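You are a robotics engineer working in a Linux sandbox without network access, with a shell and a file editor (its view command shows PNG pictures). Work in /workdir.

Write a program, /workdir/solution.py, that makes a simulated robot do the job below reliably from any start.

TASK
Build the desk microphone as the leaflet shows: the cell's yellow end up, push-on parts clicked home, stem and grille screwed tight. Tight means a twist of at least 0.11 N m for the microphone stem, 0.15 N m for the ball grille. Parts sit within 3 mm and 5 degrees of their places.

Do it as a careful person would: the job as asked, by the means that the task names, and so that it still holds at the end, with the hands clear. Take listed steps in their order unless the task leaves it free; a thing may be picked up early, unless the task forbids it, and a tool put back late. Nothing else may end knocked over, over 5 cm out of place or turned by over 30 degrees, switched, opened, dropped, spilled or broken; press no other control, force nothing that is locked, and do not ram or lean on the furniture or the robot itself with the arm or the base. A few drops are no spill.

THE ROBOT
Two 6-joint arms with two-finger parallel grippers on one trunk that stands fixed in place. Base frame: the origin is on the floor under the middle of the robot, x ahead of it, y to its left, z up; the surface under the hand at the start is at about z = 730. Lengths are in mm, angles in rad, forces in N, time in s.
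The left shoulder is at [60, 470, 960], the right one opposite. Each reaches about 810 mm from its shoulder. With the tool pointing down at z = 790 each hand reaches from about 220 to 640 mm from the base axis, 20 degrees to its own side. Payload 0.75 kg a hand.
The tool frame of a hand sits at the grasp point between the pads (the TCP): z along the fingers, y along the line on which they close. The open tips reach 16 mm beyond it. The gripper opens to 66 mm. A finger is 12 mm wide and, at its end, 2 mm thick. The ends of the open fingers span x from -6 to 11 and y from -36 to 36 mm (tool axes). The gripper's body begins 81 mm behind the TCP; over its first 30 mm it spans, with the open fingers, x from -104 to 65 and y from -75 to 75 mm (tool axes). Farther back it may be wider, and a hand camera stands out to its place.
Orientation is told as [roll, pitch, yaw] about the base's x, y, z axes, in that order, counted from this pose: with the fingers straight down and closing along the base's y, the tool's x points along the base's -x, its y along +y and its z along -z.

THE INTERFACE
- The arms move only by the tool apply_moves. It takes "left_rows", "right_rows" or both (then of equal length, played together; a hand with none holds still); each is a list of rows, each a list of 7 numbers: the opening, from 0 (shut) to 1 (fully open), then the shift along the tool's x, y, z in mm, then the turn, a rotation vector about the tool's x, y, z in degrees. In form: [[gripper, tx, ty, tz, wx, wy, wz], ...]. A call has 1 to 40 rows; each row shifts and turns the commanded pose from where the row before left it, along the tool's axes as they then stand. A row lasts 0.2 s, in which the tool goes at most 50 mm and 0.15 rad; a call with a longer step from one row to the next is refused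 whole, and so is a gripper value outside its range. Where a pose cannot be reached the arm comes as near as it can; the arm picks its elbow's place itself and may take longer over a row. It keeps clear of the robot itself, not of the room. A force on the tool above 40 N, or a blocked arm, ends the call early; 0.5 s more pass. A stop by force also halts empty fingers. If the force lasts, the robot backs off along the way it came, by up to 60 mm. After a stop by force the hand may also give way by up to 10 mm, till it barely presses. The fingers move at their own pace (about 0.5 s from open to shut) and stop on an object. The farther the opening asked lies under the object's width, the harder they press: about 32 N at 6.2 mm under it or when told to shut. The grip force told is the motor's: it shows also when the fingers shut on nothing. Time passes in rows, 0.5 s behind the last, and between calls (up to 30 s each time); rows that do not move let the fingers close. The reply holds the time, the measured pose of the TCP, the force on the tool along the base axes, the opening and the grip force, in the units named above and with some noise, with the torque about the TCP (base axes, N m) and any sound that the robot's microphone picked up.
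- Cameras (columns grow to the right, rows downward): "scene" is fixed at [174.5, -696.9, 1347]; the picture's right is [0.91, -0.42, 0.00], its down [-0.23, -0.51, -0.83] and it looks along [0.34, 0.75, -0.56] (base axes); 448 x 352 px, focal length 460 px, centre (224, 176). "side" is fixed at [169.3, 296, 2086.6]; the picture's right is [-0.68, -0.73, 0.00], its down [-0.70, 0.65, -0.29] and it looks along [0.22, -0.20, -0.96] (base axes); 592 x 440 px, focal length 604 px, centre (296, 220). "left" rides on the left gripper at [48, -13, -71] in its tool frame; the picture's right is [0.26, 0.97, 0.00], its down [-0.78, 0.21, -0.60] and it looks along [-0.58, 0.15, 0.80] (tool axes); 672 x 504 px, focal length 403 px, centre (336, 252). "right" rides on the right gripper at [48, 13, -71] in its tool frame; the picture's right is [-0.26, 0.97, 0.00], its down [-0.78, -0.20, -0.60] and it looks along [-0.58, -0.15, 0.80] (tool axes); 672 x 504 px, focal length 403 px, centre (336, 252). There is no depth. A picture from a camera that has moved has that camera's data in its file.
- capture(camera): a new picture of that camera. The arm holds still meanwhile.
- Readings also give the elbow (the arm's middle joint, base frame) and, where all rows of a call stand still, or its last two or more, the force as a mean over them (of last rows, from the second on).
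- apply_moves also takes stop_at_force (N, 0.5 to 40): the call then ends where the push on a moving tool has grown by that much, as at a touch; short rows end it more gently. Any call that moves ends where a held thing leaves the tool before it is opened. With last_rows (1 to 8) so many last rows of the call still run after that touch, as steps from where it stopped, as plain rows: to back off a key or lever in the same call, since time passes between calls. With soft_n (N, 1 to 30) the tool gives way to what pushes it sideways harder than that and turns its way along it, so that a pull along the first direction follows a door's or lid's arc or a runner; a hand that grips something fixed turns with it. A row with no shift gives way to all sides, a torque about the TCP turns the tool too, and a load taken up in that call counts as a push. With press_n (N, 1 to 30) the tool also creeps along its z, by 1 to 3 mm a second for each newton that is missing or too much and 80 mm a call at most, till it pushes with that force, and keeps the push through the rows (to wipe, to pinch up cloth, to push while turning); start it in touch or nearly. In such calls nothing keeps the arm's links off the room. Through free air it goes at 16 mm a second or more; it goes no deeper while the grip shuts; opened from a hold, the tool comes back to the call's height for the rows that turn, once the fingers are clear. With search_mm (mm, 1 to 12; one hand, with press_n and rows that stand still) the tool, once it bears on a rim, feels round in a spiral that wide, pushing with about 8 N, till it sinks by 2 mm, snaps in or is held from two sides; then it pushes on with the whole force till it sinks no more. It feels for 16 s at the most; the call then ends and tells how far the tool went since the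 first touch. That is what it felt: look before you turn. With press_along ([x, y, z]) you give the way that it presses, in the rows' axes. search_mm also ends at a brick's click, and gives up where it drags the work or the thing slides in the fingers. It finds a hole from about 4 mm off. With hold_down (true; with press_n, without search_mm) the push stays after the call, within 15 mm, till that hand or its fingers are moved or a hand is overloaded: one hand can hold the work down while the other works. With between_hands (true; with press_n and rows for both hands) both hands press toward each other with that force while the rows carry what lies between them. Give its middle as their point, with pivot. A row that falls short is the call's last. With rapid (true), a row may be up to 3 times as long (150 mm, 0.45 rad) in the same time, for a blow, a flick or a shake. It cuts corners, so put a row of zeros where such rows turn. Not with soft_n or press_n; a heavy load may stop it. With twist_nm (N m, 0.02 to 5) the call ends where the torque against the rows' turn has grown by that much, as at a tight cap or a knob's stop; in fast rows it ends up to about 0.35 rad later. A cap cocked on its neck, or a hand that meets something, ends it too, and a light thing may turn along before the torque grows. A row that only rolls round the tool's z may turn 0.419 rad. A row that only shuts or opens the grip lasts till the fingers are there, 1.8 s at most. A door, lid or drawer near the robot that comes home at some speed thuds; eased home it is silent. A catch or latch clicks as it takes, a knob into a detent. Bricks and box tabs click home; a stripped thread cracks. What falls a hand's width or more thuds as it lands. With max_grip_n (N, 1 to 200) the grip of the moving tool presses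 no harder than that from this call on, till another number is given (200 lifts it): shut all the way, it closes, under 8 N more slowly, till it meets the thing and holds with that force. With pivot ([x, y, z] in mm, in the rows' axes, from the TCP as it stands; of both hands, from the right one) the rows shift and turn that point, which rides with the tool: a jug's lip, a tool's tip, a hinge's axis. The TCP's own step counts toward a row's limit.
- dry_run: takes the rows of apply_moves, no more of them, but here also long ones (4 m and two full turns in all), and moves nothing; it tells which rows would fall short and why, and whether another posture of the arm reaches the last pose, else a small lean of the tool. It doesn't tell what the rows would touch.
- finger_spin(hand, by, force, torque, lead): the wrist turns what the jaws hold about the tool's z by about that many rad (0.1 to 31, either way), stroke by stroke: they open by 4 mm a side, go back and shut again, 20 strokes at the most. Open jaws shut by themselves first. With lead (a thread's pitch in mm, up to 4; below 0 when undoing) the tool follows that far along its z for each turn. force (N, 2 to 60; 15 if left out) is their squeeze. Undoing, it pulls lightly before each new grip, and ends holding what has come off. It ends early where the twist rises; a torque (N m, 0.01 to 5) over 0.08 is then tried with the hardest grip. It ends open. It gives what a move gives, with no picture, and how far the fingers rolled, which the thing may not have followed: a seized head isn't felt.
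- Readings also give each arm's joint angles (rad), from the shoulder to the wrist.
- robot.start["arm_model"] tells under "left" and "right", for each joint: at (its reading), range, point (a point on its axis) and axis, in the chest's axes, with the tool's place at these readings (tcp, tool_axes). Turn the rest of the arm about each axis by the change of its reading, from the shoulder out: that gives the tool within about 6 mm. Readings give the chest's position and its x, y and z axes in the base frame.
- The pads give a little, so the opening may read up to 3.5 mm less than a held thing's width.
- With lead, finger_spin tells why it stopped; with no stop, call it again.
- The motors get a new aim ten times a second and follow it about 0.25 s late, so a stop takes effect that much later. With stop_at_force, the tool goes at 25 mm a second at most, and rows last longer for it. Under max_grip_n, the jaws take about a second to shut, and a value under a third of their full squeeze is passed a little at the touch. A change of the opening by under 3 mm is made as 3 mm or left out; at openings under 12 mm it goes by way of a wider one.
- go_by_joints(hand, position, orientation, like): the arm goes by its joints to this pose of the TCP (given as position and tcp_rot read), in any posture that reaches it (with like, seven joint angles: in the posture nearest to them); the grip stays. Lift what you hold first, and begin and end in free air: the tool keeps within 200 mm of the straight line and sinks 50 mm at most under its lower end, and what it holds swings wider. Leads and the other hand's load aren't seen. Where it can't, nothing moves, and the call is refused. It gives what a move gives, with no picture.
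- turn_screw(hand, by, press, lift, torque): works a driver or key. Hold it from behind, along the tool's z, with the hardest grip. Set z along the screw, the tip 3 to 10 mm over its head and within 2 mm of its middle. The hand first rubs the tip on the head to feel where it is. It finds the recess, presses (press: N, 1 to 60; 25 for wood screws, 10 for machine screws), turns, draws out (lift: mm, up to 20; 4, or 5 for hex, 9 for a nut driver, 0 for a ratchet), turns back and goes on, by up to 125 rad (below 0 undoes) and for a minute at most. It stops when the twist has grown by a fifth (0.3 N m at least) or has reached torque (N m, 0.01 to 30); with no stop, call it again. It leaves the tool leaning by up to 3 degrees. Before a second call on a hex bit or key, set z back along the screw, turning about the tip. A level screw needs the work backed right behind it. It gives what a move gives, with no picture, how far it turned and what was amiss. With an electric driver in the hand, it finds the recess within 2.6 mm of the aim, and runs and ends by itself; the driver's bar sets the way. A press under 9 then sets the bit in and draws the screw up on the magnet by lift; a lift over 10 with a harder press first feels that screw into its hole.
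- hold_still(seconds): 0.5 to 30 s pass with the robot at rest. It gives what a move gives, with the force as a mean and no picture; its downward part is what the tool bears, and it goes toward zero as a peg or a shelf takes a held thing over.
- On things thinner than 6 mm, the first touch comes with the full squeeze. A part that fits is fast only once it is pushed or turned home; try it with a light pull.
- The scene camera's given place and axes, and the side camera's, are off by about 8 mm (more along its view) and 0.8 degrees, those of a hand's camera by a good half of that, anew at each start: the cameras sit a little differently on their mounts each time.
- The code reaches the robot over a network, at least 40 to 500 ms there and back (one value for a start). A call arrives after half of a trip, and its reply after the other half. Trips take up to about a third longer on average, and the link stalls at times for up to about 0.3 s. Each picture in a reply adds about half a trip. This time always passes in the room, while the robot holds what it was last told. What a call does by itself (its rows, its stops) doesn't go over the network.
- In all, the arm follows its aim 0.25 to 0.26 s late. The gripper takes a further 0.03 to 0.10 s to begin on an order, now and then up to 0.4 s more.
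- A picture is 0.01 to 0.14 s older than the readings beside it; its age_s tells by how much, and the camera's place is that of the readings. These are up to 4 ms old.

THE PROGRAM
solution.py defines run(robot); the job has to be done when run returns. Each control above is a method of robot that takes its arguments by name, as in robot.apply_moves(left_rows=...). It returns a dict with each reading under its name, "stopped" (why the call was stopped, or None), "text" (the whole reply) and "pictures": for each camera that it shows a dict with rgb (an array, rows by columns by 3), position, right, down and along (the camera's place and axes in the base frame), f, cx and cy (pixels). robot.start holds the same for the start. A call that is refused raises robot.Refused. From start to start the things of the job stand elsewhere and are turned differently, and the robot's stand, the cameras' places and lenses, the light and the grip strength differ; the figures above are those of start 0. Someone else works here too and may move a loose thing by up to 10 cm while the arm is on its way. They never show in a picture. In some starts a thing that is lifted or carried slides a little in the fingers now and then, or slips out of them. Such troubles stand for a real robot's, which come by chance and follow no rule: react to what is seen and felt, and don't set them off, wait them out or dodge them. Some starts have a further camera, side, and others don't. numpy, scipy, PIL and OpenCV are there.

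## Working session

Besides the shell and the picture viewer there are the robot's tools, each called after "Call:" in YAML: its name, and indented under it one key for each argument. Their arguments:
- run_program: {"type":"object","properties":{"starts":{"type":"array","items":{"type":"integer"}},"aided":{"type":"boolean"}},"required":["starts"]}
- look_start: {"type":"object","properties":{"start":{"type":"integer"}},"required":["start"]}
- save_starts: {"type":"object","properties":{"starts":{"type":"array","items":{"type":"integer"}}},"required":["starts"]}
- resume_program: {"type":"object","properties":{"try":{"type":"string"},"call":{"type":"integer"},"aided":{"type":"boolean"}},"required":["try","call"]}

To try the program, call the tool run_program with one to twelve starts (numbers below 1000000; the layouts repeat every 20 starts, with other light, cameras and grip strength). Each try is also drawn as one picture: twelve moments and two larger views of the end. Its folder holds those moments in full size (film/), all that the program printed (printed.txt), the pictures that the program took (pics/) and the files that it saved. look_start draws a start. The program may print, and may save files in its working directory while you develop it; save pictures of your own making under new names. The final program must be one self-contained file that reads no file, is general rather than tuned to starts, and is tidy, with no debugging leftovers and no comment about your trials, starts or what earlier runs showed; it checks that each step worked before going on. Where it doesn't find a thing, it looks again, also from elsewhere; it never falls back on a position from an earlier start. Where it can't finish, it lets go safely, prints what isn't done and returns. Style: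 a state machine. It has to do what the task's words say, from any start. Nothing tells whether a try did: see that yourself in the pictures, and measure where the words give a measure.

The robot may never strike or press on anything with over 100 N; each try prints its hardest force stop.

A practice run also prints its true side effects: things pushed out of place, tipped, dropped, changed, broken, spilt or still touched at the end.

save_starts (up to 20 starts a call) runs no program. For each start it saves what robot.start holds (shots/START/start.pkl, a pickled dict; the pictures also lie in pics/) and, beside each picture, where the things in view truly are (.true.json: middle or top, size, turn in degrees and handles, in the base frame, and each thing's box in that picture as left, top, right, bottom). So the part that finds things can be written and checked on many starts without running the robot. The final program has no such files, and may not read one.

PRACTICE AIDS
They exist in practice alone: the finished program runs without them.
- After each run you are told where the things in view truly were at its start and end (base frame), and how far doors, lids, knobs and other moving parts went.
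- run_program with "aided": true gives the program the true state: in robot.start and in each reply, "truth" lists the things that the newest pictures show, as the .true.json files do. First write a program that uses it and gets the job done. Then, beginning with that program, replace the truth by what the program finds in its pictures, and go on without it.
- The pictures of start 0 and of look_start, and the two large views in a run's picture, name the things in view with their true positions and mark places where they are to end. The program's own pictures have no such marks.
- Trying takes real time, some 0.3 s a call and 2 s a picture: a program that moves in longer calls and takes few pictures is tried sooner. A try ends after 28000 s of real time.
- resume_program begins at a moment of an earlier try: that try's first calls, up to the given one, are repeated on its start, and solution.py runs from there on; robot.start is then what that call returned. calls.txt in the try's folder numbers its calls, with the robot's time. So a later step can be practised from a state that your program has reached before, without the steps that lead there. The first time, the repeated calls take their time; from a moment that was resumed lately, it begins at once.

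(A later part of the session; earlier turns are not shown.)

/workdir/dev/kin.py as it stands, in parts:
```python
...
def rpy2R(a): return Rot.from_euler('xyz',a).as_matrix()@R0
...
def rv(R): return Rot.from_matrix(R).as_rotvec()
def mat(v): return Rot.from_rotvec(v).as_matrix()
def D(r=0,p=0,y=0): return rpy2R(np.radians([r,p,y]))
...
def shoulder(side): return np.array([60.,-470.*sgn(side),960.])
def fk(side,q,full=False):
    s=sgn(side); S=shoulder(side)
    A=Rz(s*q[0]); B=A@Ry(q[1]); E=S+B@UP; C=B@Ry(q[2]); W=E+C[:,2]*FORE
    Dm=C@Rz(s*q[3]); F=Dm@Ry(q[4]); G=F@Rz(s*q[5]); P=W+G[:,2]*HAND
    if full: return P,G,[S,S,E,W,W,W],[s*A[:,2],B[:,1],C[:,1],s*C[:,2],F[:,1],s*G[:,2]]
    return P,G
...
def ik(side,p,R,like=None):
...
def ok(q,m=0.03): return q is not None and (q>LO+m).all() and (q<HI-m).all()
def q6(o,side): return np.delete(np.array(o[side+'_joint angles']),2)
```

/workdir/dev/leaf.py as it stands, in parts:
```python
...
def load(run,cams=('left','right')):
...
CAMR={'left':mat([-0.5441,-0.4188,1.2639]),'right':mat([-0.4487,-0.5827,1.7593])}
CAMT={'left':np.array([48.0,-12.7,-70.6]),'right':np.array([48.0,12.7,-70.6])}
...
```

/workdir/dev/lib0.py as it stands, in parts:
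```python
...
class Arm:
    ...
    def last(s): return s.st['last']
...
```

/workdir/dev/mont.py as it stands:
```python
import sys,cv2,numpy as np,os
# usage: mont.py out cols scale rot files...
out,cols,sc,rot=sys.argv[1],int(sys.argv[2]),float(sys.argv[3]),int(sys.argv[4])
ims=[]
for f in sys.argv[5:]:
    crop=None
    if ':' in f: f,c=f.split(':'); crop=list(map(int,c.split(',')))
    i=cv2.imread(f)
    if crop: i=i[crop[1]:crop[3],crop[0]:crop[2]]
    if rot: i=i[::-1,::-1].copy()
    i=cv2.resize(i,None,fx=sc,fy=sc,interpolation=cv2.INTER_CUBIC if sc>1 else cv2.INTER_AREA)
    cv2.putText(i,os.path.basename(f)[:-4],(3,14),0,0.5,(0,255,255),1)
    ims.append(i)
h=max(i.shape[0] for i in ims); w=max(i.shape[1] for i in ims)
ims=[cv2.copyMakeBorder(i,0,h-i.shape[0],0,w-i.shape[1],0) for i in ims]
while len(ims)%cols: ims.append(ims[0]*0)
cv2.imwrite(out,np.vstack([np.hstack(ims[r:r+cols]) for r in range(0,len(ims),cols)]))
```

```bash
cd /workdir/dev; cat > leaf5.py <<'E'
from leaf import *
from scipy.optimize import least_squares
ps=pickle.load(open('cal.pkl','rb')); Rl,pl,sc=pickle.load(open('leafpose.pkl','rb'))
def readq(p):
    c=p['cam']; Rr=p['Rc']@CAMR[c].T; Pr=p['pc']-Rr@CAMT[c]; q=ik(c,Pr,Rr)
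    return q if q is not None else q6(p['o'],c)
def grav(side,q):
    P,G,pts,ax=fk(side,q,True); S,E,W=pts[0],pts[2],pts[3]
    ms=[(2,0.8,(S+E)/2),(3,0.8,(E+W)/2),(6,0.8,W+G[:,2]*70)]
    return np.array([sum(m*9.81e-3*np.cross(c-pts[j],[0,0,-1])@ax[j] for n,m,c in ms if j<n) for j in range(6)])
def model(p,x):
    c=p['cam']; q=p['q']+x[:6]+np.r_[0,x[12]*p['g'][1],x[13]*p['g'][2],x[14]*p['g'][3],x[14]*p['g'][4],0]+x[15:21]*p['dir']
    P,R=fk(c,q); return P+R@(CAMT[c]+x[6:9]*100)+x[21:24]*100,R@mat(x[9:12])@CAMR[c]
for mode in ('off','sag','sag+lash','sag+lash+shift'):
 print(mode)
 for s in (0,5,11):
  for c in ('left','right'):
    g=[p for p in ps if p['s']==s and p['cam']==c and p['n']>20 and p['i']>0]
    log=pickle.load(open(f'../runs/003_start{s}/log.pkl','rb'))
    for p in g:
        p['q']=q6(p['o'],c); p['g']=grav(c,p['q']); p['q']=readq(p); p['W']=pl+p['b']+np.c_[p['X'],np.zeros(len(p['X']))]@Rl.T*sc
        qs=[q6(e['out'],c) for e in log[:p['i']] if 'left_position' in e['out']]; p['dir']=np.tanh((qs[-1]-qs[-2])/0.02)
    w=np.ones(24)*0.1; w[9:12]=30; w[6:9]=3
    if 'sag' not in mode: w[12:15]=1e5
    if 'lash' not in mode: w[15:21]=1e5
    if 'shift' not in mode: w[21:24]=1e5
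    def f(x):
        out=[]
        for p in g:
            P,R=model(p,x); Y=(p['W']-P)@R; out.append((Y[:,:2]/Y[:,2:]*402.8+[335.5,251.5]-p['uv']).ravel()/np.sqrt(len(Y)))
        return np.r_[np.concatenate(out),x*w]
    r=least_squares(f,np.zeros(24)); x=r.x
    print(s,c,len(g),'rms',np.round(np.sqrt((r.fun[:-24]**2).sum()/len(g)),2),'off',np.round(np.degrees(x[:6]),1),'cam',np.round(x[6:9]*100,1),np.round(np.degrees(x[9:12]),1),'sag',np.round(x[12:15]*1000,1),'lash',np.round(x[15:21]*1000,1),np.round(x[21:]*100,1))
E
python3 leaf5.py
```

```text
off
0 left 49 rms 1.26 off [-1.1  0.7 -0.4  1.5  2.1 -1.3] cam [-5.6 -1.4 -0. ] [-0.1  0.4  0. ] sag [-0. -0.  0.] lash [-0. -0.  0.  0. -0. -0.] [ 0. -0.  0.]
0 right 41 rms 0.88 off [ 2.7  0.9 -0.6 -7.7 -0.1  1.2] cam [-2.4  2.4 -7.1] [-0.2  0.1 -0. ] sag [-0. -0. -0.] lash [-0. -0.  0. -0.  0. -0.] [0. 0. 0.]
5 left 49 rms 1.05 off [-1.1 -0.5  0.2  4.3 -0.5  2.3] cam [ 4.2  5.1 -1.5] [-0.4 -0.5 -0. ] sag [ 0.  0. -0.] lash [ 0.  0. -0.  0.  0. -0.] [-0.  0.  0.]
5 right 48 rms 8.44 off [ 2.2  4.2 -4.8 -7.4  4.3 -3.3] cam [  5.2  -3.9 -13.6] [-0.8 -0.3  0. ] sag [-0. -0. -0.] lash [-0. -0.  0. -0.  0. -0.] [-0. -0.  0.]
11 left 48 rms 0.98 off [-1.  -0.4  0.8  3.6 -1.4 -0. ] cam [0.4 3.9 8.5] [-0.1 -0.2 -0. ] sag [ 0.  0. -0.] lash [ 0.  0. -0.  0.  0. -0.] [-0.  0.  0.]
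11 right 46 rms 0.57 off [ 0.3  0.3  0.2 -1.  -0.7 -0.4] cam [-3.9 -2.4  3.1] [-0.2  0.6  0. ] sag [ 0. -0. -0.] lash [-0.  0. -0. -0.  0. -0.] [ 0. -0.  0.]
sag
0 left 49 rms 1.13 off [-1.1  1.4 -0.7  1.6  2.3 -1.4] cam [-4.4 -0.9 -0.1] [-0.1  0.1  0. ] sag [-0.9  0.  -1.2] lash [-0. -0.  0.  0. -0. -0.] [ 0. -0.  0.]
0 right 41 rms 0.85 off [ 2.7  1.2 -0.5 -7.7  0.   1.1] cam [-2.1  1.9 -8.4] [-0.3  0.1 -0. ] sag [-0.2 -1.7 -5. ] lash [-0. -0.  0. -0.  0.  0.] [0. 0. 0.]
5 left 49 rms 0.9 off [-1.1 -1.1  0.3  4.3 -0.6  2.4] cam [ 3.3  4.1 -1.5] [-0.4 -0.2 -0. ] sag [ 0.8  0.6 -2.4] lash [ 0.  0. -0.  0. -0. -0.] [-0.  0. -0.]
5 right 48 rms 8.2 off [ 2.2  5.8 -3.7 -7.1  4.9 -3.3] cam [  5.2  -6.3 -24.1] [-1.3 -0.2  0. ] sag [ -0.7 -11.1 -58. ] lash [-0. -0.  0. -0.  0.  0.] [-0. -0. -0.]
11 left 48 rms 0.6 off [-1.  -1.1  1.2  3.5 -1.5  0.1] cam [-0.9  2.7  7.4] [-0.   0.2 -0. ] sag [ 1.1 -0.7 -8.1] lash [ 0.  0. -0. -0.  0. -0.] [-0.  0. -0.]
11 right 46 rms 0.55 off [ 0.3  0.3  0.2 -0.9 -0.6 -0.4] cam [-4.  -2.4  2.4] [-0.2  0.6  0. ] sag [ 0.  -0.2 -4.4] lash [-0.  0. -0. -0. -0. -0.] [0. 0. 0.]
sag+lash
0 left 49 rms 1.12 off [-1.1  1.4 -0.8  1.6  2.3 -1.4] cam [-4.5 -0.7 -0.3] [-0.1  0.1  0. ] sag [-0.9  0.2 -3.1] lash [-0.1 -0.  -0.   0.  -0.4 -0.4] [ 0. -0.  0.]
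0 right 41 rms 0.81 off [ 2.7  1.3 -0.7 -7.7  0.   1.1] cam [-1.8  1.8 -8.5] [-0.3  0.  -0. ] sag [-0.3 -0.9 -7.6] lash [-0.5 -0.   0.3 -0.7  0.4 -0.6] [0. 0. 0.]
5 left 49 rms 0.85 off [-1.1 -1.1  0.4  4.3 -0.6  2.4] cam [ 3.2  4.  -1.4] [-0.4 -0.2 -0. ] sag [ 0.8  0.5 -1. ] lash [ 0.5 -0.  -0.3  0.5 -0.2  0.4] [-0.  0. -0.]
5 right 48 rms 7.84 off [ 2.3  6.5 -4.5 -7.3  5.3 -2.8] cam [  5.5  -6.4 -26.1] [-1.3 -0.4  0. ] sag [ -0.9  -9.3 -84.3] lash [-1.3  0.6  3.  -7.9  1.7  0.5] [-0. -0. -0.]
11 left 48 rms 0.56 off [-1.  -1.1  1.2  3.5 -1.5  0.1] cam [-0.8  2.7  7.7] [-0.   0.2 -0. ] sag [ 1.  -0.4 -6.3] lash [ 0.4  0.1 -0.1  0.2  0.1  0.1] [-0.  0. -0.]
11 right 46 rms 0.51 off [ 0.3  0.4  0.1 -0.9 -0.7 -0.4] cam [-3.9 -2.5  2.7] [-0.2  0.6  0. ] sag [-0.1  0.2 -4.9] lash [-0.2  0.2 -0.1 -0.2 -0.4 -0.4] [0. 0. 0.]
sag+lash+shift
0 left 49 rms 0.33 off [-0.4 -0.1  0.4  1.7  2.3 -1.1] cam [-2.3  0.2  4.8] [-0.  -0.1  0. ] sag [ 0.4 -0.1 -1.1] lash [-0.  -0.2 -0.1 -0.3  0.  -0. ] [9.5 0.5 1.9]
0 right 41 rms 0.56 off [ 2.5  1.1  0.  -7.6 -0.2  1.1] cam [-0.5  0.9 -4.5] [-0.3 -0.1 -0. ] sag [ 0.1 -1.4 -0.6] lash [-0.3 -0.1  0.1 -0.7  0.5 -0.2] [0.2 4.3 7.4]
5 left 49 rms 0.48 off [-1.6  0.1 -0.9  4.2 -0.3  2.2] cam [ 2.4  3.4 -3.8] [-0.5 -0.2 -0. ] sag [-0.2  0.7  0.9] lash [ 0.1 -0.1 -0.2  0.1  0.1 -0.1] [-7.   0.4 -1.9]
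5 right 48 rms 7.67 off [ 1.7  9.2 -7.2 -7.4  4.8 -3.1] cam [  2.7  -0.6 -20.5] [-0.8 -0.3  0. ] sag [ -3.4  -5.3 -53.3] lash [-2.2  0.2  2.  -8.6 -0.8 -0.6] [-12.3  -6.7   9.3]
11 left 48 rms 0.28 off [-1.1  0.   0.2  3.4 -1.4  0.1] cam [-1.3  1.6  8.6] [-0.1  0.1 -0. ] sag [-0.   0.  -0.7] lash [-0.   0.  -0.  -0.   0.2  0. ] [-3.7  2.9  1.7]
11 right 46 rms 0.4 off [ 0.4  0.2  0.5 -0.9 -0.8 -0.4] cam [-3.3 -2.7  5. ] [-0.3  0.5  0. ] sag [ 0.1 -0.1 -1. ] lash [-0.1  0.1 -0.1 -0.  -0.  -0.1] [1.8 0.2 3.8]
```

```bash
cd /workdir/dev; cat > leaf6.py <<'E'
from leaf import *
from scipy.optimize import least_squares
import kin
ps=pickle.load(open('cal.pkl','rb')); Rl,pl,sc=pickle.load(open('leafpose.pkl','rb'))
def readq(p):
    c=p['cam']; Rr=p['Rc']@CAMR[c].T; Pr=p['pc']-Rr@CAMT[c]; q=ik(c,Pr,Rr,like=q6(p['o'],c))
    return q if q is not None else q6(p['o'],c)
def model(p,x):
    c=p['cam']; q=p['q']+x[:6]+x[18:24]*(p['q']-[0.8,0.4,1.4,0,1.3,0])
    P,R,pts,ax=fk(c,q,True); S=shoulder(c); T=mat(np.r_[x[15:17],0])
    P=P+(pts[2]-pts[0])*x[17]+(pts[3]-pts[2])*x[24]
    return S+T@(P+R@(CAMT[c]+x[6:9]*100)-S)+x[12:15]*100,T@R@mat(x[9:12])@CAMR[c]
for mode in ('shift','shift+tilt','shift+len','shift+gain','shift+tilt+len+gain'):
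 print(mode)
 for s in (0,5,11):
  for c in ('left','right'):
    g=[p for p in ps if p['s']==s and p['cam']==c and p['n']>25 and p['i']>0]
    for p in g:
        p['q']=readq(p); p['W']=pl+p['b']+np.c_[p['X'],np.zeros(len(p['X']))]@Rl.T*sc
    w=np.ones(25)*0.1; w[9:12]=20; w[6:9]=3
    if 'tilt' not in mode: w[15:17]=1e5
    if 'len' not in mode: w[[17,24]]=1e5
    if 'gain' not in mode: w[18:24]=1e5
    def res(p,x):
        P,R=model(p,x); Y=(p['W']-P)@R; return (Y[:,:2]/Y[:,2:]*402.8+[335.5,251.5]-p['uv']).ravel()/np.sqrt(len(Y))
    for rep in range(2):
        r=least_squares(lambda x:np.concatenate([res(p,x) for p in g]+[x*w]),np.zeros(25)); x=r.x
        e=np.array([np.linalg.norm(res(p,x)) for p in g]); 
        if rep==0: g=[p for p,a in zip(g,e) if a<4*np.median(e)]
    print(s,c,len(g),'rms',np.round(np.sqrt((e**2).mean()),2),'off',np.round(np.degrees(x[:6]),1),'cam',np.round(x[6:9]*100,1),np.round(np.degrees(x[9:12]),1),'sh',np.round(x[12:15]*100,1),np.round(np.degrees(x[15:17]),2),np.round(x[[17,24]]*300,1),np.round(x[18:24]*1000).astype(int))
E
python3 leaf6.py; cd ..; P=runs/003_start0/pics; python3 dev/mont.py v/a.png 3 0.8 1 $(ls $P/*_right.png | tail -5) $(ls $P/*_left.png | tail -3|head -1)
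```

```text
shift
0 left 45 rms 0.36 off [-0.4  0.2  0.2  1.7  2.3 -1.1] cam [-2.4 -0.1  5.3] [-0.  -0.1  0. ] sh [9.1 1.3 3.1] [ 0. -0.] [-0. -0.] [0 0 0 0 0 0]
0 right 40 rms 0.61 off [ 2.6  1.2 -0.2 -7.6 -0.3  1.1] cam [-0.8  1.3 -3.9] [-0.3 -0.1 -0. ] sh [0.3 3.8 8.1] [-0. -0.] [-0. -0.] [0 0 0 0 0 0]
5 left 46 rms 0.5 off [-1.6  0.1 -0.7  4.2 -0.3  2.2] cam [ 2.4  3.4 -4. ] [-0.5 -0.2 -0. ] sh [-7.1  0.1 -1.7] [-0.  0.] [-0. -0.] [0 0 0 0 0 0]
5 right 45 rms 2.12 off [ 1.9  2.4 -1.4 -7.2  2.2 -2.8] cam [ 1.7  4.  -6.3] [-0.2  0.2 -0. ] sh [ 3.2  3.1 10.5] [-0. -0.] [-0. -0.] [0 0 0 0 0 0]
11 left 45 rms 0.3 off [-1.1  0.   0.2  3.4 -1.5  0.1] cam [-1.3  1.5  9.1] [-0.1  0.1 -0. ] sh [-3.7  3.   2.5] [-0. -0.] [-0. -0.] [0 0 0 0 0 0]
11 right 43 rms 0.42 off [ 0.4  0.4  0.4 -0.9 -0.8 -0.4] cam [-3.4 -2.4  5.5] [-0.2  0.5  0. ] sh [ 1.4 -0.2  4.9] [-0. -0.] [-0. -0.] [0 0 0 0 0 0]
shift+tilt
0 left 45 rms 0.34 off [-0.5  0.3  0.2  1.7  2.3 -1.1] cam [-2.4 -0.1  5.1] [-0.  -0.1  0. ] sh [8.4 1.1 1.5] [-0.04 -0.24] [-0. -0.] [0 0 0 0 0 0]
0 right 40 rms 0.44 off [ 2.4  0.8 -0.2 -7.6 -0.2  1. ] cam [-0.4  0.8 -4.1] [-0.4 -0.2 -0. ] sh [-2.6  6.   0.3] [-0.27 -0.6 ] [-0. -0.] [0 0 0 0 0 0]
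5 left 46 rms 0.39 off [-1.4  0.4 -0.9  4.1 -0.3  2.3] cam [ 1.9  3.2 -4.7] [-0.5 -0.1 -0. ] sh [-5.3  2.3 -0.3] [-0.31  0.18] [-0. -0.] [0 0 0 0 0 0]
5 right 46 rms 2.04 off [ 1.9  2.9 -1.4 -7.1  2.1 -2.8] cam [ 1.5  3.6 -6.6] [-0.3  0.3 -0. ] sh [0.7 3.6 3.3] [ 0.32 -1.21] [-0. -0.] [0 0 0 0 0 0]
11 left 45 rms 0.28 off [-1.   0.3  0.2  3.5 -1.5  0.1] cam [-1.5  1.6  8.6] [-0.1  0.2 -0. ] sh [-3.8  3.4  1.5] [-0.17 -0.2 ] [-0. -0.] [0 0 0 0 0 0]
11 right 43 rms 0.32 off [ 0.3  0.4  0.4 -0.9 -0.8 -0.4] cam [-3.2 -2.6  5.5] [-0.3  0.5  0. ] sh [-0.4  1.1  1.8] [-0.06 -0.42] [-0. -0.] [0 0 0 0 0 0]
shift+len
0 left 45 rms 0.33 off [-0.4  0.2  0.3  1.7  2.2 -1. ] cam [-2.2 -0.1  5.3] [-0.1 -0.1  0. ] sh [10.3  1.1  2.8] [ 0. -0.] [-0.7 -0.6] [0 0 0 0 0 0]
0 right 40 rms 0.56 off [ 2.7  1.1 -0.2 -7.6 -0.4  1.2] cam [-0.9  1.8 -4. ] [-0.3 -0.  -0. ] sh [2.6 3.7 8.9] [-0. -0.] [-2.1 -0.6] [0 0 0 0 0 0]
5 left 46 rms 0.47 off [-1.5  0.  -0.7  4.2 -0.4  2.2] cam [ 2.5  3.3 -4.1] [-0.5 -0.1 -0. ] sh [-6.1 -0.2 -1.3] [-0.  0.] [-1.3 -0.4] [0 0 0 0 0 0]
5 right 46 rms 2.09 off [ 2.1  2.1 -1.1 -7.2  2.  -2.6] cam [ 1.7  4.2 -5.8] [-0.1  0.2 -0. ] sh [6.1 3.5 9.9] [-0. -0.] [-0.6 -1.6] [0 0 0 0 0 0]
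11 left 45 rms 0.26 off [-1.   0.   0.2  3.4 -1.5  0.1] cam [-1.3  1.4  9.1] [-0.1  0.2 -0. ] sh [-3.   2.8  2.8] [-0. -0.] [-1.1 -0.3] [0 0 0 0 0 0]
11 right 43 rms 0.4 off [ 0.4  0.4  0.4 -0.9 -0.9 -0.3] cam [-3.3 -2.2  5.6] [-0.2  0.5  0. ] sh [ 2.6 -0.2  5.1] [-0. -0.] [-0.8 -0.3] [0 0 0 0 0 0]
shift+gain
0 left 45 rms 0.33 off [-0.4  0.1  0.3  1.7  2.2 -1. ] cam [-2.2 -0.   5.3] [-0.  -0.1  0. ] sh [9.6 1.3 2.5] [ 0. -0.] [-0.  0.] [-1  0 -1  0  0  0]
0 right 40 rms 0.53 off [ 2.6  1.5 -0.6 -7.6 -0.3  1.1] cam [-0.4  1.  -4.4] [-0.4 -0.1 -0. ] sh [0.3 2.3 8.5] [-0. -0.] [-0. -0.] [-4 -1  2 -2  3  0]
5 left 46 rms 0.46 off [-1.5  0.5 -1.1  4.2 -0.4  2.2] cam [ 2.2  3.4 -3.9] [-0.4 -0.2 -0. ] sh [-8.2  1.9 -0.8] [-0.  0.] [-0. -0.] [-4 -5 -1  0  0 -1]
5 right 45 rms 1.95 off [ 2.1  2.8 -2.2 -7.2  2.8 -2.7] cam [  1.9   2.4 -10.7] [-0.3  0.2 -0. ] sh [3.1 2.5 6.3] [-0. -0.] [ 0. -0.] [ -5  12  13 -12  14  -1]
11 left 45 rms 0.25 off [-1.   0.3  0.   3.4 -1.5  0.1] cam [-1.2  1.6  8.7] [-0.1  0.1 -0. ] sh [-4.   3.8  2.6] [ 0. -0.] [-0.  0.] [-2 -2  0  1  1  0]
11 right 43 rms 0.4 off [ 0.5  0.5  0.3 -0.9 -0.9 -0.3] cam [-3.3 -2.2  5.7] [-0.2  0.5  0. ] sh [ 1.8 -1.3  5.2] [-0. -0.] [-0.  0.] [-2 -1  0  0  0  0]
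shift+tilt+len+gain
0 left 45 rms 0.3 off [-0.4 -0.4  0.6  1.7  2.3 -1. ] cam [-1.9 -0.2  4.8] [-0.  -0.1  0. ] sh [12.3 -1.5  0.7] [ 0.13 -0.05] [-2.5 -0.9] [4 6 2 1 2 1]
0 right 40 rms 0.3 off [ 2.5  1.  -0.5 -7.6 -0.2  1. ] cam [ 0.5  1.1 -4.3] [-0.4 -0.3 -0. ] sh [1.1 7.8 1.6] [-0.43 -0.44] [-2.3 -3.3] [ 2  2  6 -2  4  1]
5 left 46 rms 0.35 off [-1.4  0.4 -1.1  4.1 -0.2  2.3] cam [ 2.1  3.2 -5.2] [-0.5 -0.1 -0. ] sh [-3.5  1.  -0.3] [-0.23  0.26] [-1.7 -2. ] [1 2 3 1 2 0]
5 right 44 rms 1.42 off [ 2.4  1.9 -3.  -7.1  3.6 -2.5] cam [  5.5   2.9 -16.3] [-0.1 -0.1 -0. ] sh [32.6 30.6 -0.9] [-0.65  0.04] [-18.9 -28.9] [48 67 70 -6 37 10]
11 left 45 rms 0.24 off [-1.   0.   0.2  3.4 -1.4  0.1] cam [-1.2  1.6  8. ] [-0.1  0.2 -0. ] sh [-2.   1.9  1.4] [-0.06 -0.09] [-1.8 -0.7] [2 3 2 1 2 1]
11 right 43 rms 0.29 off [ 0.3  0.3  0.4 -0.9 -0.9 -0.4] cam [-3.3 -2.5  5.7] [-0.3  0.5  0. ] sh [-0.2  0.2  2.3] [-0.12 -0.36] [-0.2  0.5] [-2 -2 -1  0 -1  0]
```

View /workdir/v/a.png

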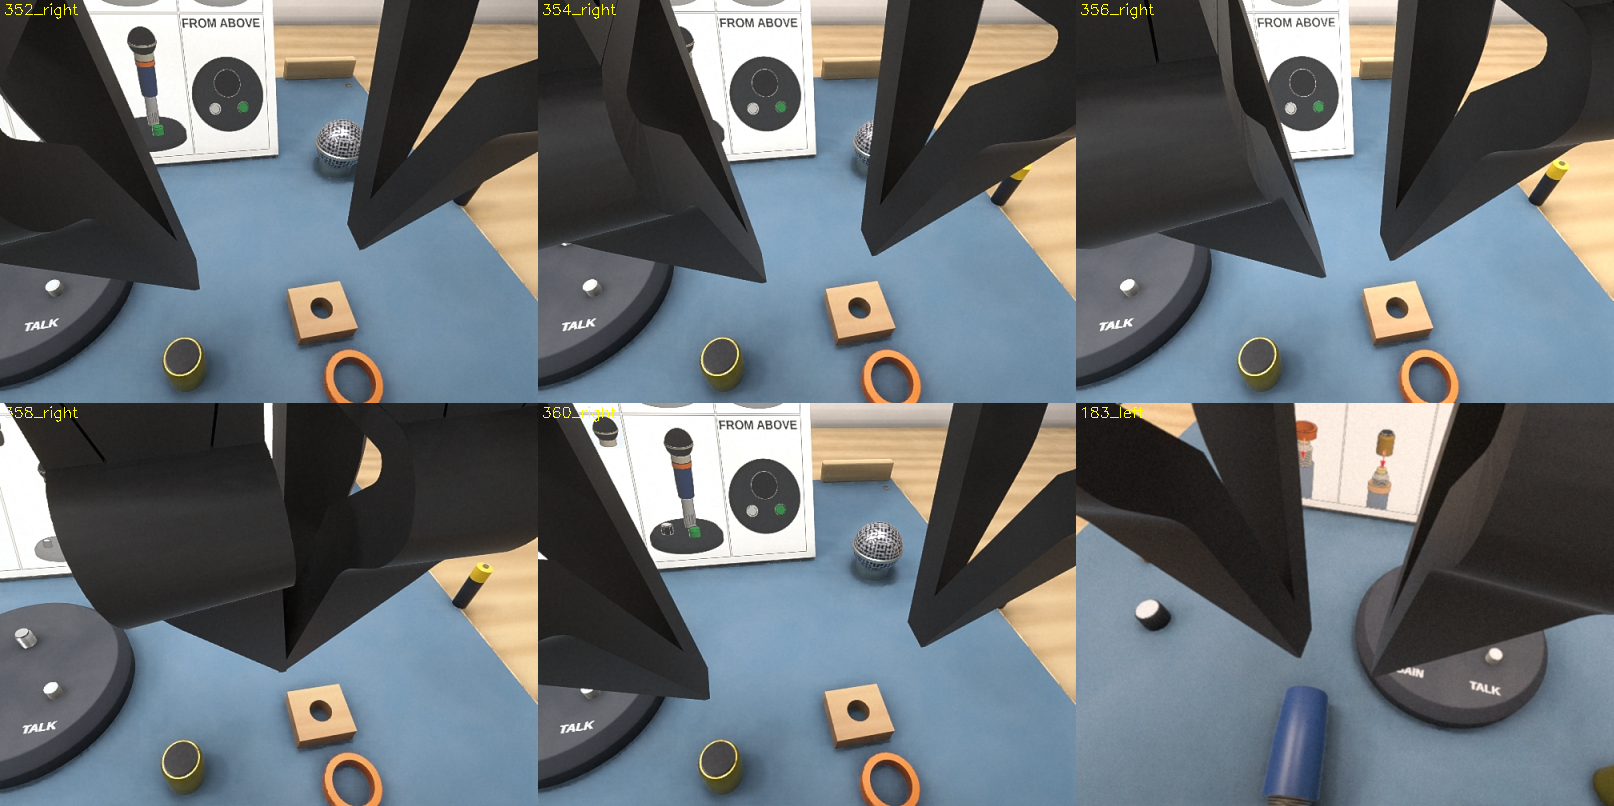

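```bash
cd /workdir/dev; cat > leaf7.py <<'E'
from leaf import *
from scipy.optimize import least_squares
ps=pickle.load(open('cal.pkl','rb')); Rl,pl,sc=pickle.load(open('leafpose.pkl','rb'))
def readq(p):
    c=p['cam']; Rr=p['Rc']@CAMR[c].T; Pr=p['pc']-Rr@CAMT[c]; q=ik(c,Pr,Rr,like=q6(p['o'],c))
    return q if q is not None else q6(p['o'],c)
def model(p,x):
    c=p['cam']; q=p['q']+x[:6]
    P,R=fk(c,q); S=shoulder(c); T=mat(np.r_[x[15:17],0])
    return S+T@(P+R@(CAMT[c]+x[6:9]*100)-S)+x[12:15]*100,T@R@mat(x[9:12])@CAMR[c]
tiles=[]; fits={}
for s in (0,5,11):
  for c in ('left','right'):
    g=[p for p in ps if p['s']==s and p['cam']==c and p['n']>25 and p['i']>0]
    for p in g:
        p['q']=readq(p); p['W']=pl+p['b']+np.c_[p['X'],np.zeros(len(p['X']))]@Rl.T*sc
    w=np.ones(17)*0.1; w[9:12]=20; w[6:9]=3
    def res(p,x):
        P,R=model(p,x); Y=(p['W']-P)@R; return (Y[:,:2]/Y[:,2:]*402.8+[335.5,251.5]-p['uv']).ravel()/np.sqrt(len(Y))
    for rep in range(4):
        r=least_squares(lambda x:np.concatenate([res(p,x) for p in g]+[x*w]),np.zeros(17)); x=r.x
        e=np.array([np.linalg.norm(res(p,x)) for p in g]); 
        if s==5 and c=='right' and rep==0:
            for p,a in zip(g,e): 
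                if a>2: print(p['i'],round(a,1),np.round(p['q'],2),p['n'],p['rms'],np.round(res(p,x).reshape(-1,2).mean(0)*np.sqrt(p['n']),1),p['age_s'])
        if rep<3: g=[p for p,a in zip(g,e) if a<2.5*np.median(e)]
    print(s,c,len(g),'rms',np.round(np.sqrt((e**2).mean()),2),'off',np.round(np.degrees(x[:6]),1),'cam',np.round(x[6:9]*100,1),np.round(np.degrees(x[9:12]),1),'sh',np.round(x[12:15]*100,1),np.round(np.degrees(x[15:17]),2))
    fits[s,c]=x
    p=[p for p in load(f'003_start{s}') if p['cam']==c][-4]; im=cv2.resize(np.clip(p['bgr']*1.5,0,255).astype(np.uint8),None,fx=3,fy=3,interpolation=cv2.INTER_CUBIC); wd=p['o'][c+'_width']
    for sy in (-1,1):
        for sx in (-6,6):
            Y=(np.array([sx,sy*wd/2,16])-CAMT[c]-x[6:9]*100)@(mat(x[9:12])@CAMR[c]); u=Y[:2]/Y[2]*402.8+[335.5,251.5]
            cv2.circle(im,tuple(np.round(u*3+1).astype(int)),3,(0,0,255),-1)
    tiles.append(im[120*3:280*3,230*3:440*3])
cv2.imwrite('../v/a.png',np.vstack([np.hstack(tiles[0::2]),np.hstack(tiles[1::2])])); pickle.dump(fits,open('fits.pkl','wb'))
E
python3 leaf7.py
```

```text
0 left 44 rms 0.3 off [-0.5  0.3  0.2  1.7  2.3 -1.1] cam [-2.4 -0.2  5.3] [-0.  -0.1  0. ] sh [8.4 1.  1.5] [-0.   -0.22]
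0 right 38 rms 0.36 off [ 2.4  0.5  0.1 -7.6 -0.3  1.1] cam [-0.2  1.3 -3.3] [-0.3 -0.3 -0. ] sh [-1.6  5.9  0.5] [-0.41 -0.5 ]
5 left 45 rms 0.36 off [-1.4  0.3 -0.8  4.1 -0.3  2.3] cam [ 1.8  3.3 -4.7] [-0.5 -0.1 -0. ] sh [-5.4  2.3 -0.2] [-0.29  0.21]
165 3.4 [0.98 0.47 1.56 0.   1.11 0.24] 27 0.0657160696581479 [-2.6  1.6] 0.09
167 7.0 [ 0.58 -0.2   2.19  0.51  0.84 -0.95] 78 0.1484608803690901 [-4.  -5.1] 0.079
169 2.5 [0.75 0.29 1.88 0.   0.97 0.11] 29 0.0800151693391856 [-1.3 -1.8] 0.111
171 2.9 [ 0.75  0.26  1.76  0.28  0.84 -0.22] 102 0.09130912973317208 [-2.3  1.2] 0.1
173 4.3 [ 0.98  0.5   1.08 -0.    1.57  0.29] 122 0.06664614034611129 [-0.9  4.2] 0.078
175 8.4 [ 1.02  0.29  1.93 -0.33  0.83  1.01] 88 0.07764151631493874 [-4.1 -7.2] 0.11
177 3.6 [0.93 0.97 0.56 0.   1.62 0.07] 45 0.07543729560275629 [2.5 1.7] 0.106
179 6.5 [ 0.84 -0.22  2.18 -0.18  0.73  0.12] 271 0.11085599729413911 [ 1.3 -6.1] 0.094
181 2.3 [0.86 0.45 1.4  0.   1.29 0.23] 87 0.06764427785599623 [-1.3  1.7] 0.103
183 11.3 [ 1.04  0.76  0.67 -0.31  1.59  0.78] 219 0.10125151375481885 [6.  8.8] 0.092
187 5.0 [ 0.76 -0.21  2.15  0.04  0.84 -0.48] 152 0.11358029477185536 [ 1.4 -3.9] 0.092
191 2.1 [0.85 0.34 1.63 0.06 1.07 0.2 ] 89 0.06798041134982655 [-1.8 -0.6] 0.103
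193 4.4 [ 0.6   0.02  1.86  0.01  1.27 -0.56] 63 0.07175859332891109 [ 2.9 -3.2] 0.099
195 2.5 [ 1.01  0.5   1.27 -0.2   1.27  1.03] 129 0.11339448806177077 [1.5 0.5] 0.087
197 4.9 [ 0.55  0.07  2.01  0.    1.07 -0.72] 27 0.07434896657873181 [ 3.9 -2.9] 0.085
199 6.7 [ 0.96  0.49  1.5   0.12  0.73 -0.13] 39 0.07887455748277765 [-2.2  5.6] 0.096
201 47.6 [0.97 1.1  0.26 0.   1.77 0.76] 50 0.0960022050165057 [-14.2 -44.2] 0.091
203 2.2 [ 0.54 -0.09  2.45  0.15  0.28 -0.52] 177 0.11330982815010956 [-0.6 -0.7] 0.089
205 3.0 [ 0.64  0.37  1.32  0.01  1.45 -0.25] 127 0.07345801579352708 [1.5 2. ] 0.088
207 4.1 [ 1.06  0.36  1.47 -0.35  1.11  0.83] 224 0.08845434633364692 [-0.7 -3.3] 0.083
209 3.0 [ 0.74  0.41  1.41 -0.    1.32 -0.34] 80 0.07135216853495285 [0.5 2.7] 0.085
213 6.0 [ 0.91  0.55  1.01 -0.    1.58  0.13] 125 0.08409179274771943 [-0.1  6. ] 0.093
215 2.7 [ 0.62 -0.03  2.31  0.13  0.6  -0.56] 82 0.08720761054208227 [-0.7 -2.1] 0.101
221 3.6 [ 0.53  0.22  1.54  0.01  1.39 -0.5 ] 105 0.08621286530545781 [ 2.9 -0.3] 0.078
223 5.3 [ 0.64  0.07  2.   -0.08  0.94 -0.08] 99 0.06488132619002171 [ 1.8 -4.8] 0.087
225 8.3 [ 1.12  0.83  0.82 -0.01  1.5   1.02] 80 0.09543982284595023 [5.7 6.1] 0.102
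227 9.7 [0.91 0.58 1.26 0.13 0.78 0.  ] 83 0.15886697508676798 [2.  8.9] 0.083
231 3.7 [ 1.    0.56  1.1  -0.03  1.42  0.68] 131 0.09975020838180675 [1.2 3.4] 0.094
233 7.6 [ 0.88  0.65  1.05 -0.    1.44  0.12] 75 0.0651184477232825 [0.7 7.6] 0.09
235 5.1 [ 1.07  0.28  1.7  -0.25  0.88  0.67] 165 0.0889160682949911 [-2.2 -4.2] 0.108
237 2.2 [0.86 0.51 1.36 0.   1.26 0.85] 57 0.09815302714053274 [0.2 1.8] 0.084
241 2.3 [ 0.86  0.53  1.34 -0.    1.28  1.21] 34 0.06715522692954931 [1.  1.5] 0.101
243 2.6 [ 0.86  0.53  1.34 -0.    1.27  0.86] 54 0.09515191021117522 [0.4 2.2] 0.1
245 2.6 [ 0.86  0.53  1.34 -0.    1.28  0.52] 64 0.071863025573686 [0.1 2.4] 0.089
247 3.7 [ 0.86  0.53  1.34 -0.    1.28  0.16] 70 0.07042792993833928 [-0.4  3.5] 0.081
249 2.7 [ 0.86  0.53  1.34 -0.    1.27  0.5 ] 68 0.07799055295654249 [-0.3  2.6] 0.104
251 2.5 [0.86 0.53 1.34 0.   1.28 0.85] 58 0.0835744573927977 [0.8 2. ] 0.089
253 2.2 [0.86 0.53 1.34 0.   1.28 1.2 ] 35 0.08107267727954569 [1.  1.5] 0.088
257 2.7 [ 0.86  0.53  1.34 -0.    1.27  0.86] 53 0.0894352743862389 [0.6 2.3] 0.099
314 2.5 [0.86 0.51 1.38 0.   1.25 0.86] 46 0.11556870945437571 [-0.1  2.1] 0.084
316 2.7 [0.86 0.51 1.38 0.   1.25 0.86] 33 0.08347496041912524 [-0.2  2.5] 0.082
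322 2.0 [ 0.86  0.51  1.38 -0.    1.24  0.86] 52 0.0880191641638273 [0.3 1.5] 0.099
5 right 39 rms 0.41 off [ 2.1  0.5  0.1 -7.   1.7 -2.7] cam [ 2.1  2.4 -4.3] [-0.   0.2 -0. ] sh [5.2 7.1 1.5] [-0.45 -0.52]
11 left 43 rms 0.24 off [-1.1  0.2  0.2  3.5 -1.5  0.1] cam [-1.4  1.6  8.9] [-0.1  0.2 -0. ] sh [-3.8  3.3  1.5] [-0.12 -0.18]
11 right 42 rms 0.29 off [ 0.3  0.5  0.3 -0.9 -0.8 -0.4] cam [-3.3 -2.6  5.3] [-0.3  0.5  0. ] sh [-0.4  0.9  1.7] [-0.02 -0.46]
```

View /workdir/v/a.png

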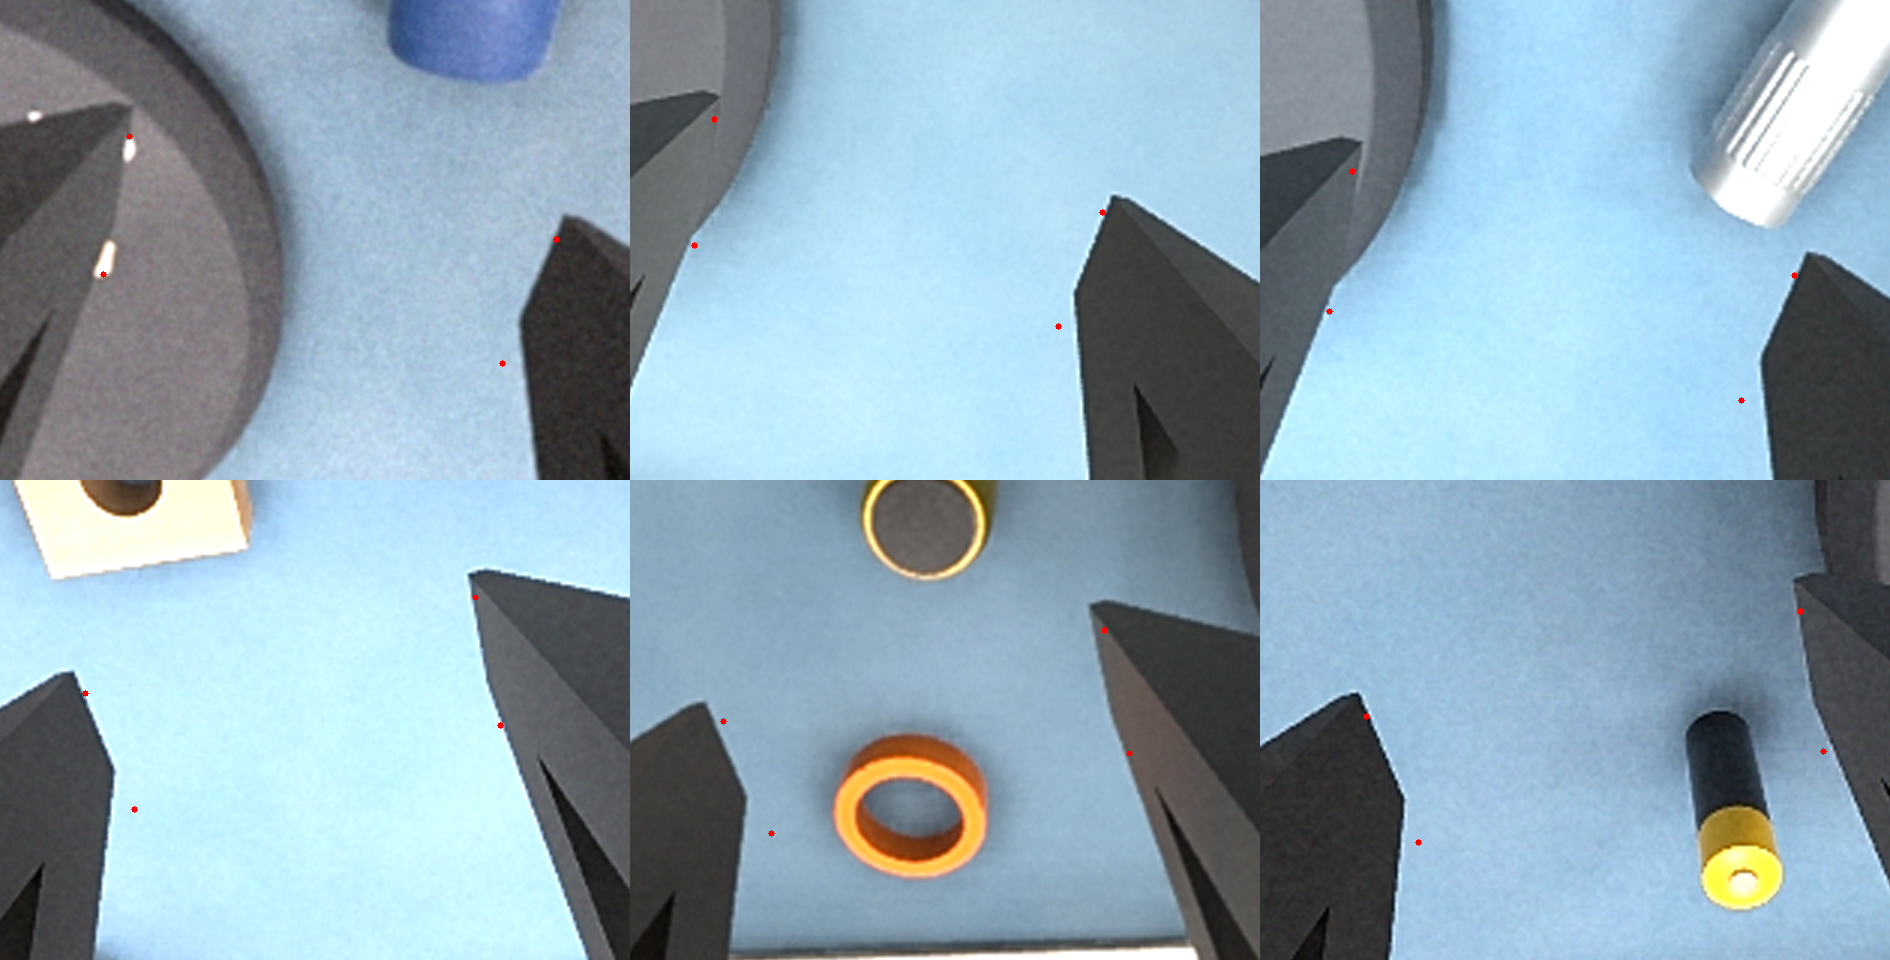

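```bash
cd /workdir; cat > dev/lib2.py <<'E'
CAMR={'left':mat([-0.5441,-0.4188,1.2639]),'right':mat([-0.4487,-0.5827,1.7593])}
CAMT={'left':np.array([48.0,-12.7,-70.6]),'right':np.array([48.0,12.7,-70.6])}
np.set_printoptions(suppress=True,linewidth=200,precision=2)
class Log:
    def __init__(s,robot):
        s.r=robot; s.log=[]; s.last=robot.start; s.Refused=robot.Refused; s.add('start',{},robot.start)
    def add(s,n,k,o):
        d={a:b for a,b in o.items() if a!='pictures'}
        d['pictures']={c:{**{a:b for a,b in p.items() if a!='rgb'},'png':cv2.imencode('.png',p['rgb'][:,:,::-1])[1]} for c,p in o.get('pictures',{}).items()}
        s.log.append(dict(name=n,args=k,out=d))
    def __getattr__(s,n):
        f=getattr(s.r,n)
        def g(**k):
            o=f(**k); s.add(n,k,o)
            if 'left_position' in o: s.last=o
            return o
        return g
    def note(s,**k): s.log[-1].update(k)
    def save(s): pickle.dump(s.log,open('log.pkl','wb'))
LAG=np.array([5,11,9,6,3,4])*1e-3
class Arm:
    def __init__(s,robot,side,x):
        s.r=robot; s.side=side; s.g=s.w/66; s.x=x; s.qc=s.q; s.dir=np.zeros(6); s.bias=np.zeros(6)
        s.aim=s.pose
    @property
    def w(s): return s.r.last[s.side+'_width']
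    @property
    def q(s):
        o=s.r.last; q0=q6(o,s.side); q=ik(s.side,o[s.side+'_position'],rpy2R(o[s.side+'_tcp_rot']),like=q0)
        return q if q is not None and np.abs(q-q0).max()<0.02 else q0
    def true(s,q):
        x=s.x; P,R=fk(s.side,q+x[:6]); S=shoulder(s.side); T=mat(np.r_[x[15:17],0])
        return S+T@(P-S)+x[12:15]*100,T@R
    @property
    def pose(s): return s.true(s.q)
    def joints(s,p,R,like=None):
        x=s.x; S=shoulder(s.side); T=mat(np.r_[x[15:17],0])
        q=ik(s.side,S+T.T@(np.array(p)-x[12:15]*100-S),T.T@R,like)
        return None if q is None else q-x[:6]
    def rows(s,qs,g=None):
        if g is not None: s.g=g
        out=[]
        for q in qs:
            assert ok(q,0),('unreachable',q)
            p0,R0_=fk(s.side,s.qc); p1,R1=fk(s.side,q)
            out.append([float(v) for v in np.r_[min(s.g,1),R0_.T@(p1-p0),np.degrees(rv(R0_.T@R1))]]); s.qc=q
        return out
    def send(s,qs,g=None,**k):
        rows=s.rows(qs,g)
        for i in range(0,len(rows),40):
            o=s.r.apply_moves(**{s.side+'_rows':rows[i:i+40]},**k); s.r.note(side=s.side,qc=s.qc)
        return o
    def path(s,p,R,step=35,ang=0.11):
        p0,R0_=s.aim; w=rv(R0_.T@R); d=np.array(p)-p0
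        n=max(1,int(np.ceil(max(np.linalg.norm(d)/step,np.linalg.norm(w)/ang))))
        qs=[s.joints(p0+d*k/n,R0_@mat(w*k/n)) for k in range(n+1)]
        assert all(q is not None for q in qs),('unreachable',p)
        return np.array(qs)
    def go(s,p,R=None,g=None,step=35,wait=0,fine=0,tag='',**k):
        if R is None: R=s.aim[1]
        qs=s.path(p,R,step); s.aim=(np.array(p,float),R)
        dq=np.diff(qs,axis=0); tot=qs[-1]-qs[0]
        lag=LAG*np.clip(dq/0.002,-1,1)
        cmd=list(qs[1:]+lag+s.bias)
        o=s.send(cmd+[cmd[-1]]*wait,g,**k); s.dir=np.clip(dq[-1]/0.002,-1,1)
        if fine: o=s.settle(fine) or o
        s.say(tag,o); return o
    def settle(s,tol,n=6):
        qt=s.joints(*s.aim); o=None
        for it in range(n):
            P,R=s.pose
            if np.linalg.norm(P-s.aim[0])<tol and np.linalg.norm(rv(R@s.aim[1].T))<0.008: break
            e=qt-s.q; act=np.abs(e)>np.array([0.7,0.7,1,2,2,5])*1e-3
            nd=np.where(act,np.sign(e),0)
            step=np.where(act,e+(nd-s.dir)*LAG*0.7,-s.dir*LAG*0.5); s.bias=s.bias+np.where(act&(nd==s.dir),e*0.5,0)
            s.dir=np.where(act,nd,s.dir*0.5)
            o=s.send([s.qc+step]*2)
        return o
    def say(s,tag,o):
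        P,R=s.pose; extra={k:v for k,v in o.items() if not k.startswith(('left','right','chest')) and k not in ('text','clock','truth','pictures') and v is not None}
        print(len(s.r.log)-1,s.side[0],tag,'at',P.round(1),'err',(P-s.aim[0]).round(1),np.degrees(rv(R@s.aim[1].T)).round(1),'F',o[s.side+'_ft_force'],'Tz',o[s.side+'_wrist_torque'][2],'w',o[s.side+'_width'],o[s.side+'_grasp_force'],extra or '')
    def cap(s,cam=None,tag=''):
        o=s.r.capture(camera=cam or s.side); p=o['pictures'][cam or s.side]
        if cam is None:
            c=s.side; Rr=np.array([p['right'],p['down'],p['along']]).T@CAMR[c].T; q=ik(c,p['position']-Rr@CAMT[c],Rr,like=s.q)
            P,R=s.true(q); s.r.note(side=c,tag=tag,P=P,R=R,Pc=P+R@(CAMT[c]+s.x[6:9]*100),Rc=R@mat(s.x[9:12])@CAMR[c])
        return o
def things(o): 
    t=o['truth']; t=t['things'] if isinstance(t,dict) else t
    return {a['name'].split()[-1]:a for a in t}
def setup(robot,s):
    r=Log(robot); fits=pickle.load(open('/workdir/dev/fits.pkl','rb'))
    return r,Arm(r,'left',fits[s,'left']),Arm(r,'right',fits[s,'right'])
def look(A,t,dist,yaw,pitch=0,tag='',up=0.0):
    R=D(0,pitch,yaw); c=A.side
    d=CAMR[c]@np.array([0,-up,1.]); p=np.array(t)-R@(CAMT[c]+d/np.linalg.norm(d)*dist)
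    A.go(p,R,wait=2,tag=tag); return A.cap(tag=tag)
E
cat > dev/x_geo.py <<'E'
def run(robot):
    r,L,R=setup(robot,11)
    try: main(r,L,R)
    finally: r.save()
def main(r,L,R):
    T=things(r.last); c=lambda n:np.array(T[n]['centre'])
    L.go([300,330,1020],D()); R.go([300,-330,1020],D())
    def up(A): A.go(A.aim[0]*[1,1,0]+[0,0,900])
    for n,yaws in (('knob',(0,)),('cap',(0,)),('stem',(-90,-45,0,45)),('barrel',(-90,-45,0,45,90))):
        for y in yaws:
            try: look(L,c(n),150 if n in('stem','barrel') else 130,y,tag=n)
            except AssertionError as e: print(e)
        up(L)
    for y in (-60,-15): look(L,c('base')+[0,0,5],200,y,-10,tag='base')
    for t in ([400,30,765],[400,-30,765],[450,0,765]): look(L,t,130,-45,-20,tag='post')
    up(L); L.go([300,330,1020],D())
    for n in ('capsule','ring','cell','grille'):
        for pt in (0,-25):
            look(R,c(n),165 if n in ('cell','grille') else 135,0,pt,tag=n)
        up(R)
    for y in (60,15): look(R,c('base')+[0,0,5],200,y,-10,tag='base')
    for t in ([400,30,765],[400,-30,765],[450,0,765]): look(R,t,130,45,-20,tag='post')
    up(R)
    for p in ([380,-100,860],[350,-150,830],[400,-50,850],[400,-50,830],[300,-300,880]):
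        R.go(p,D(),fine=0.4)
E
cat dev/kin.py dev/lib2.py dev/x_geo.py > solution.py
```

```text
(no output)
```

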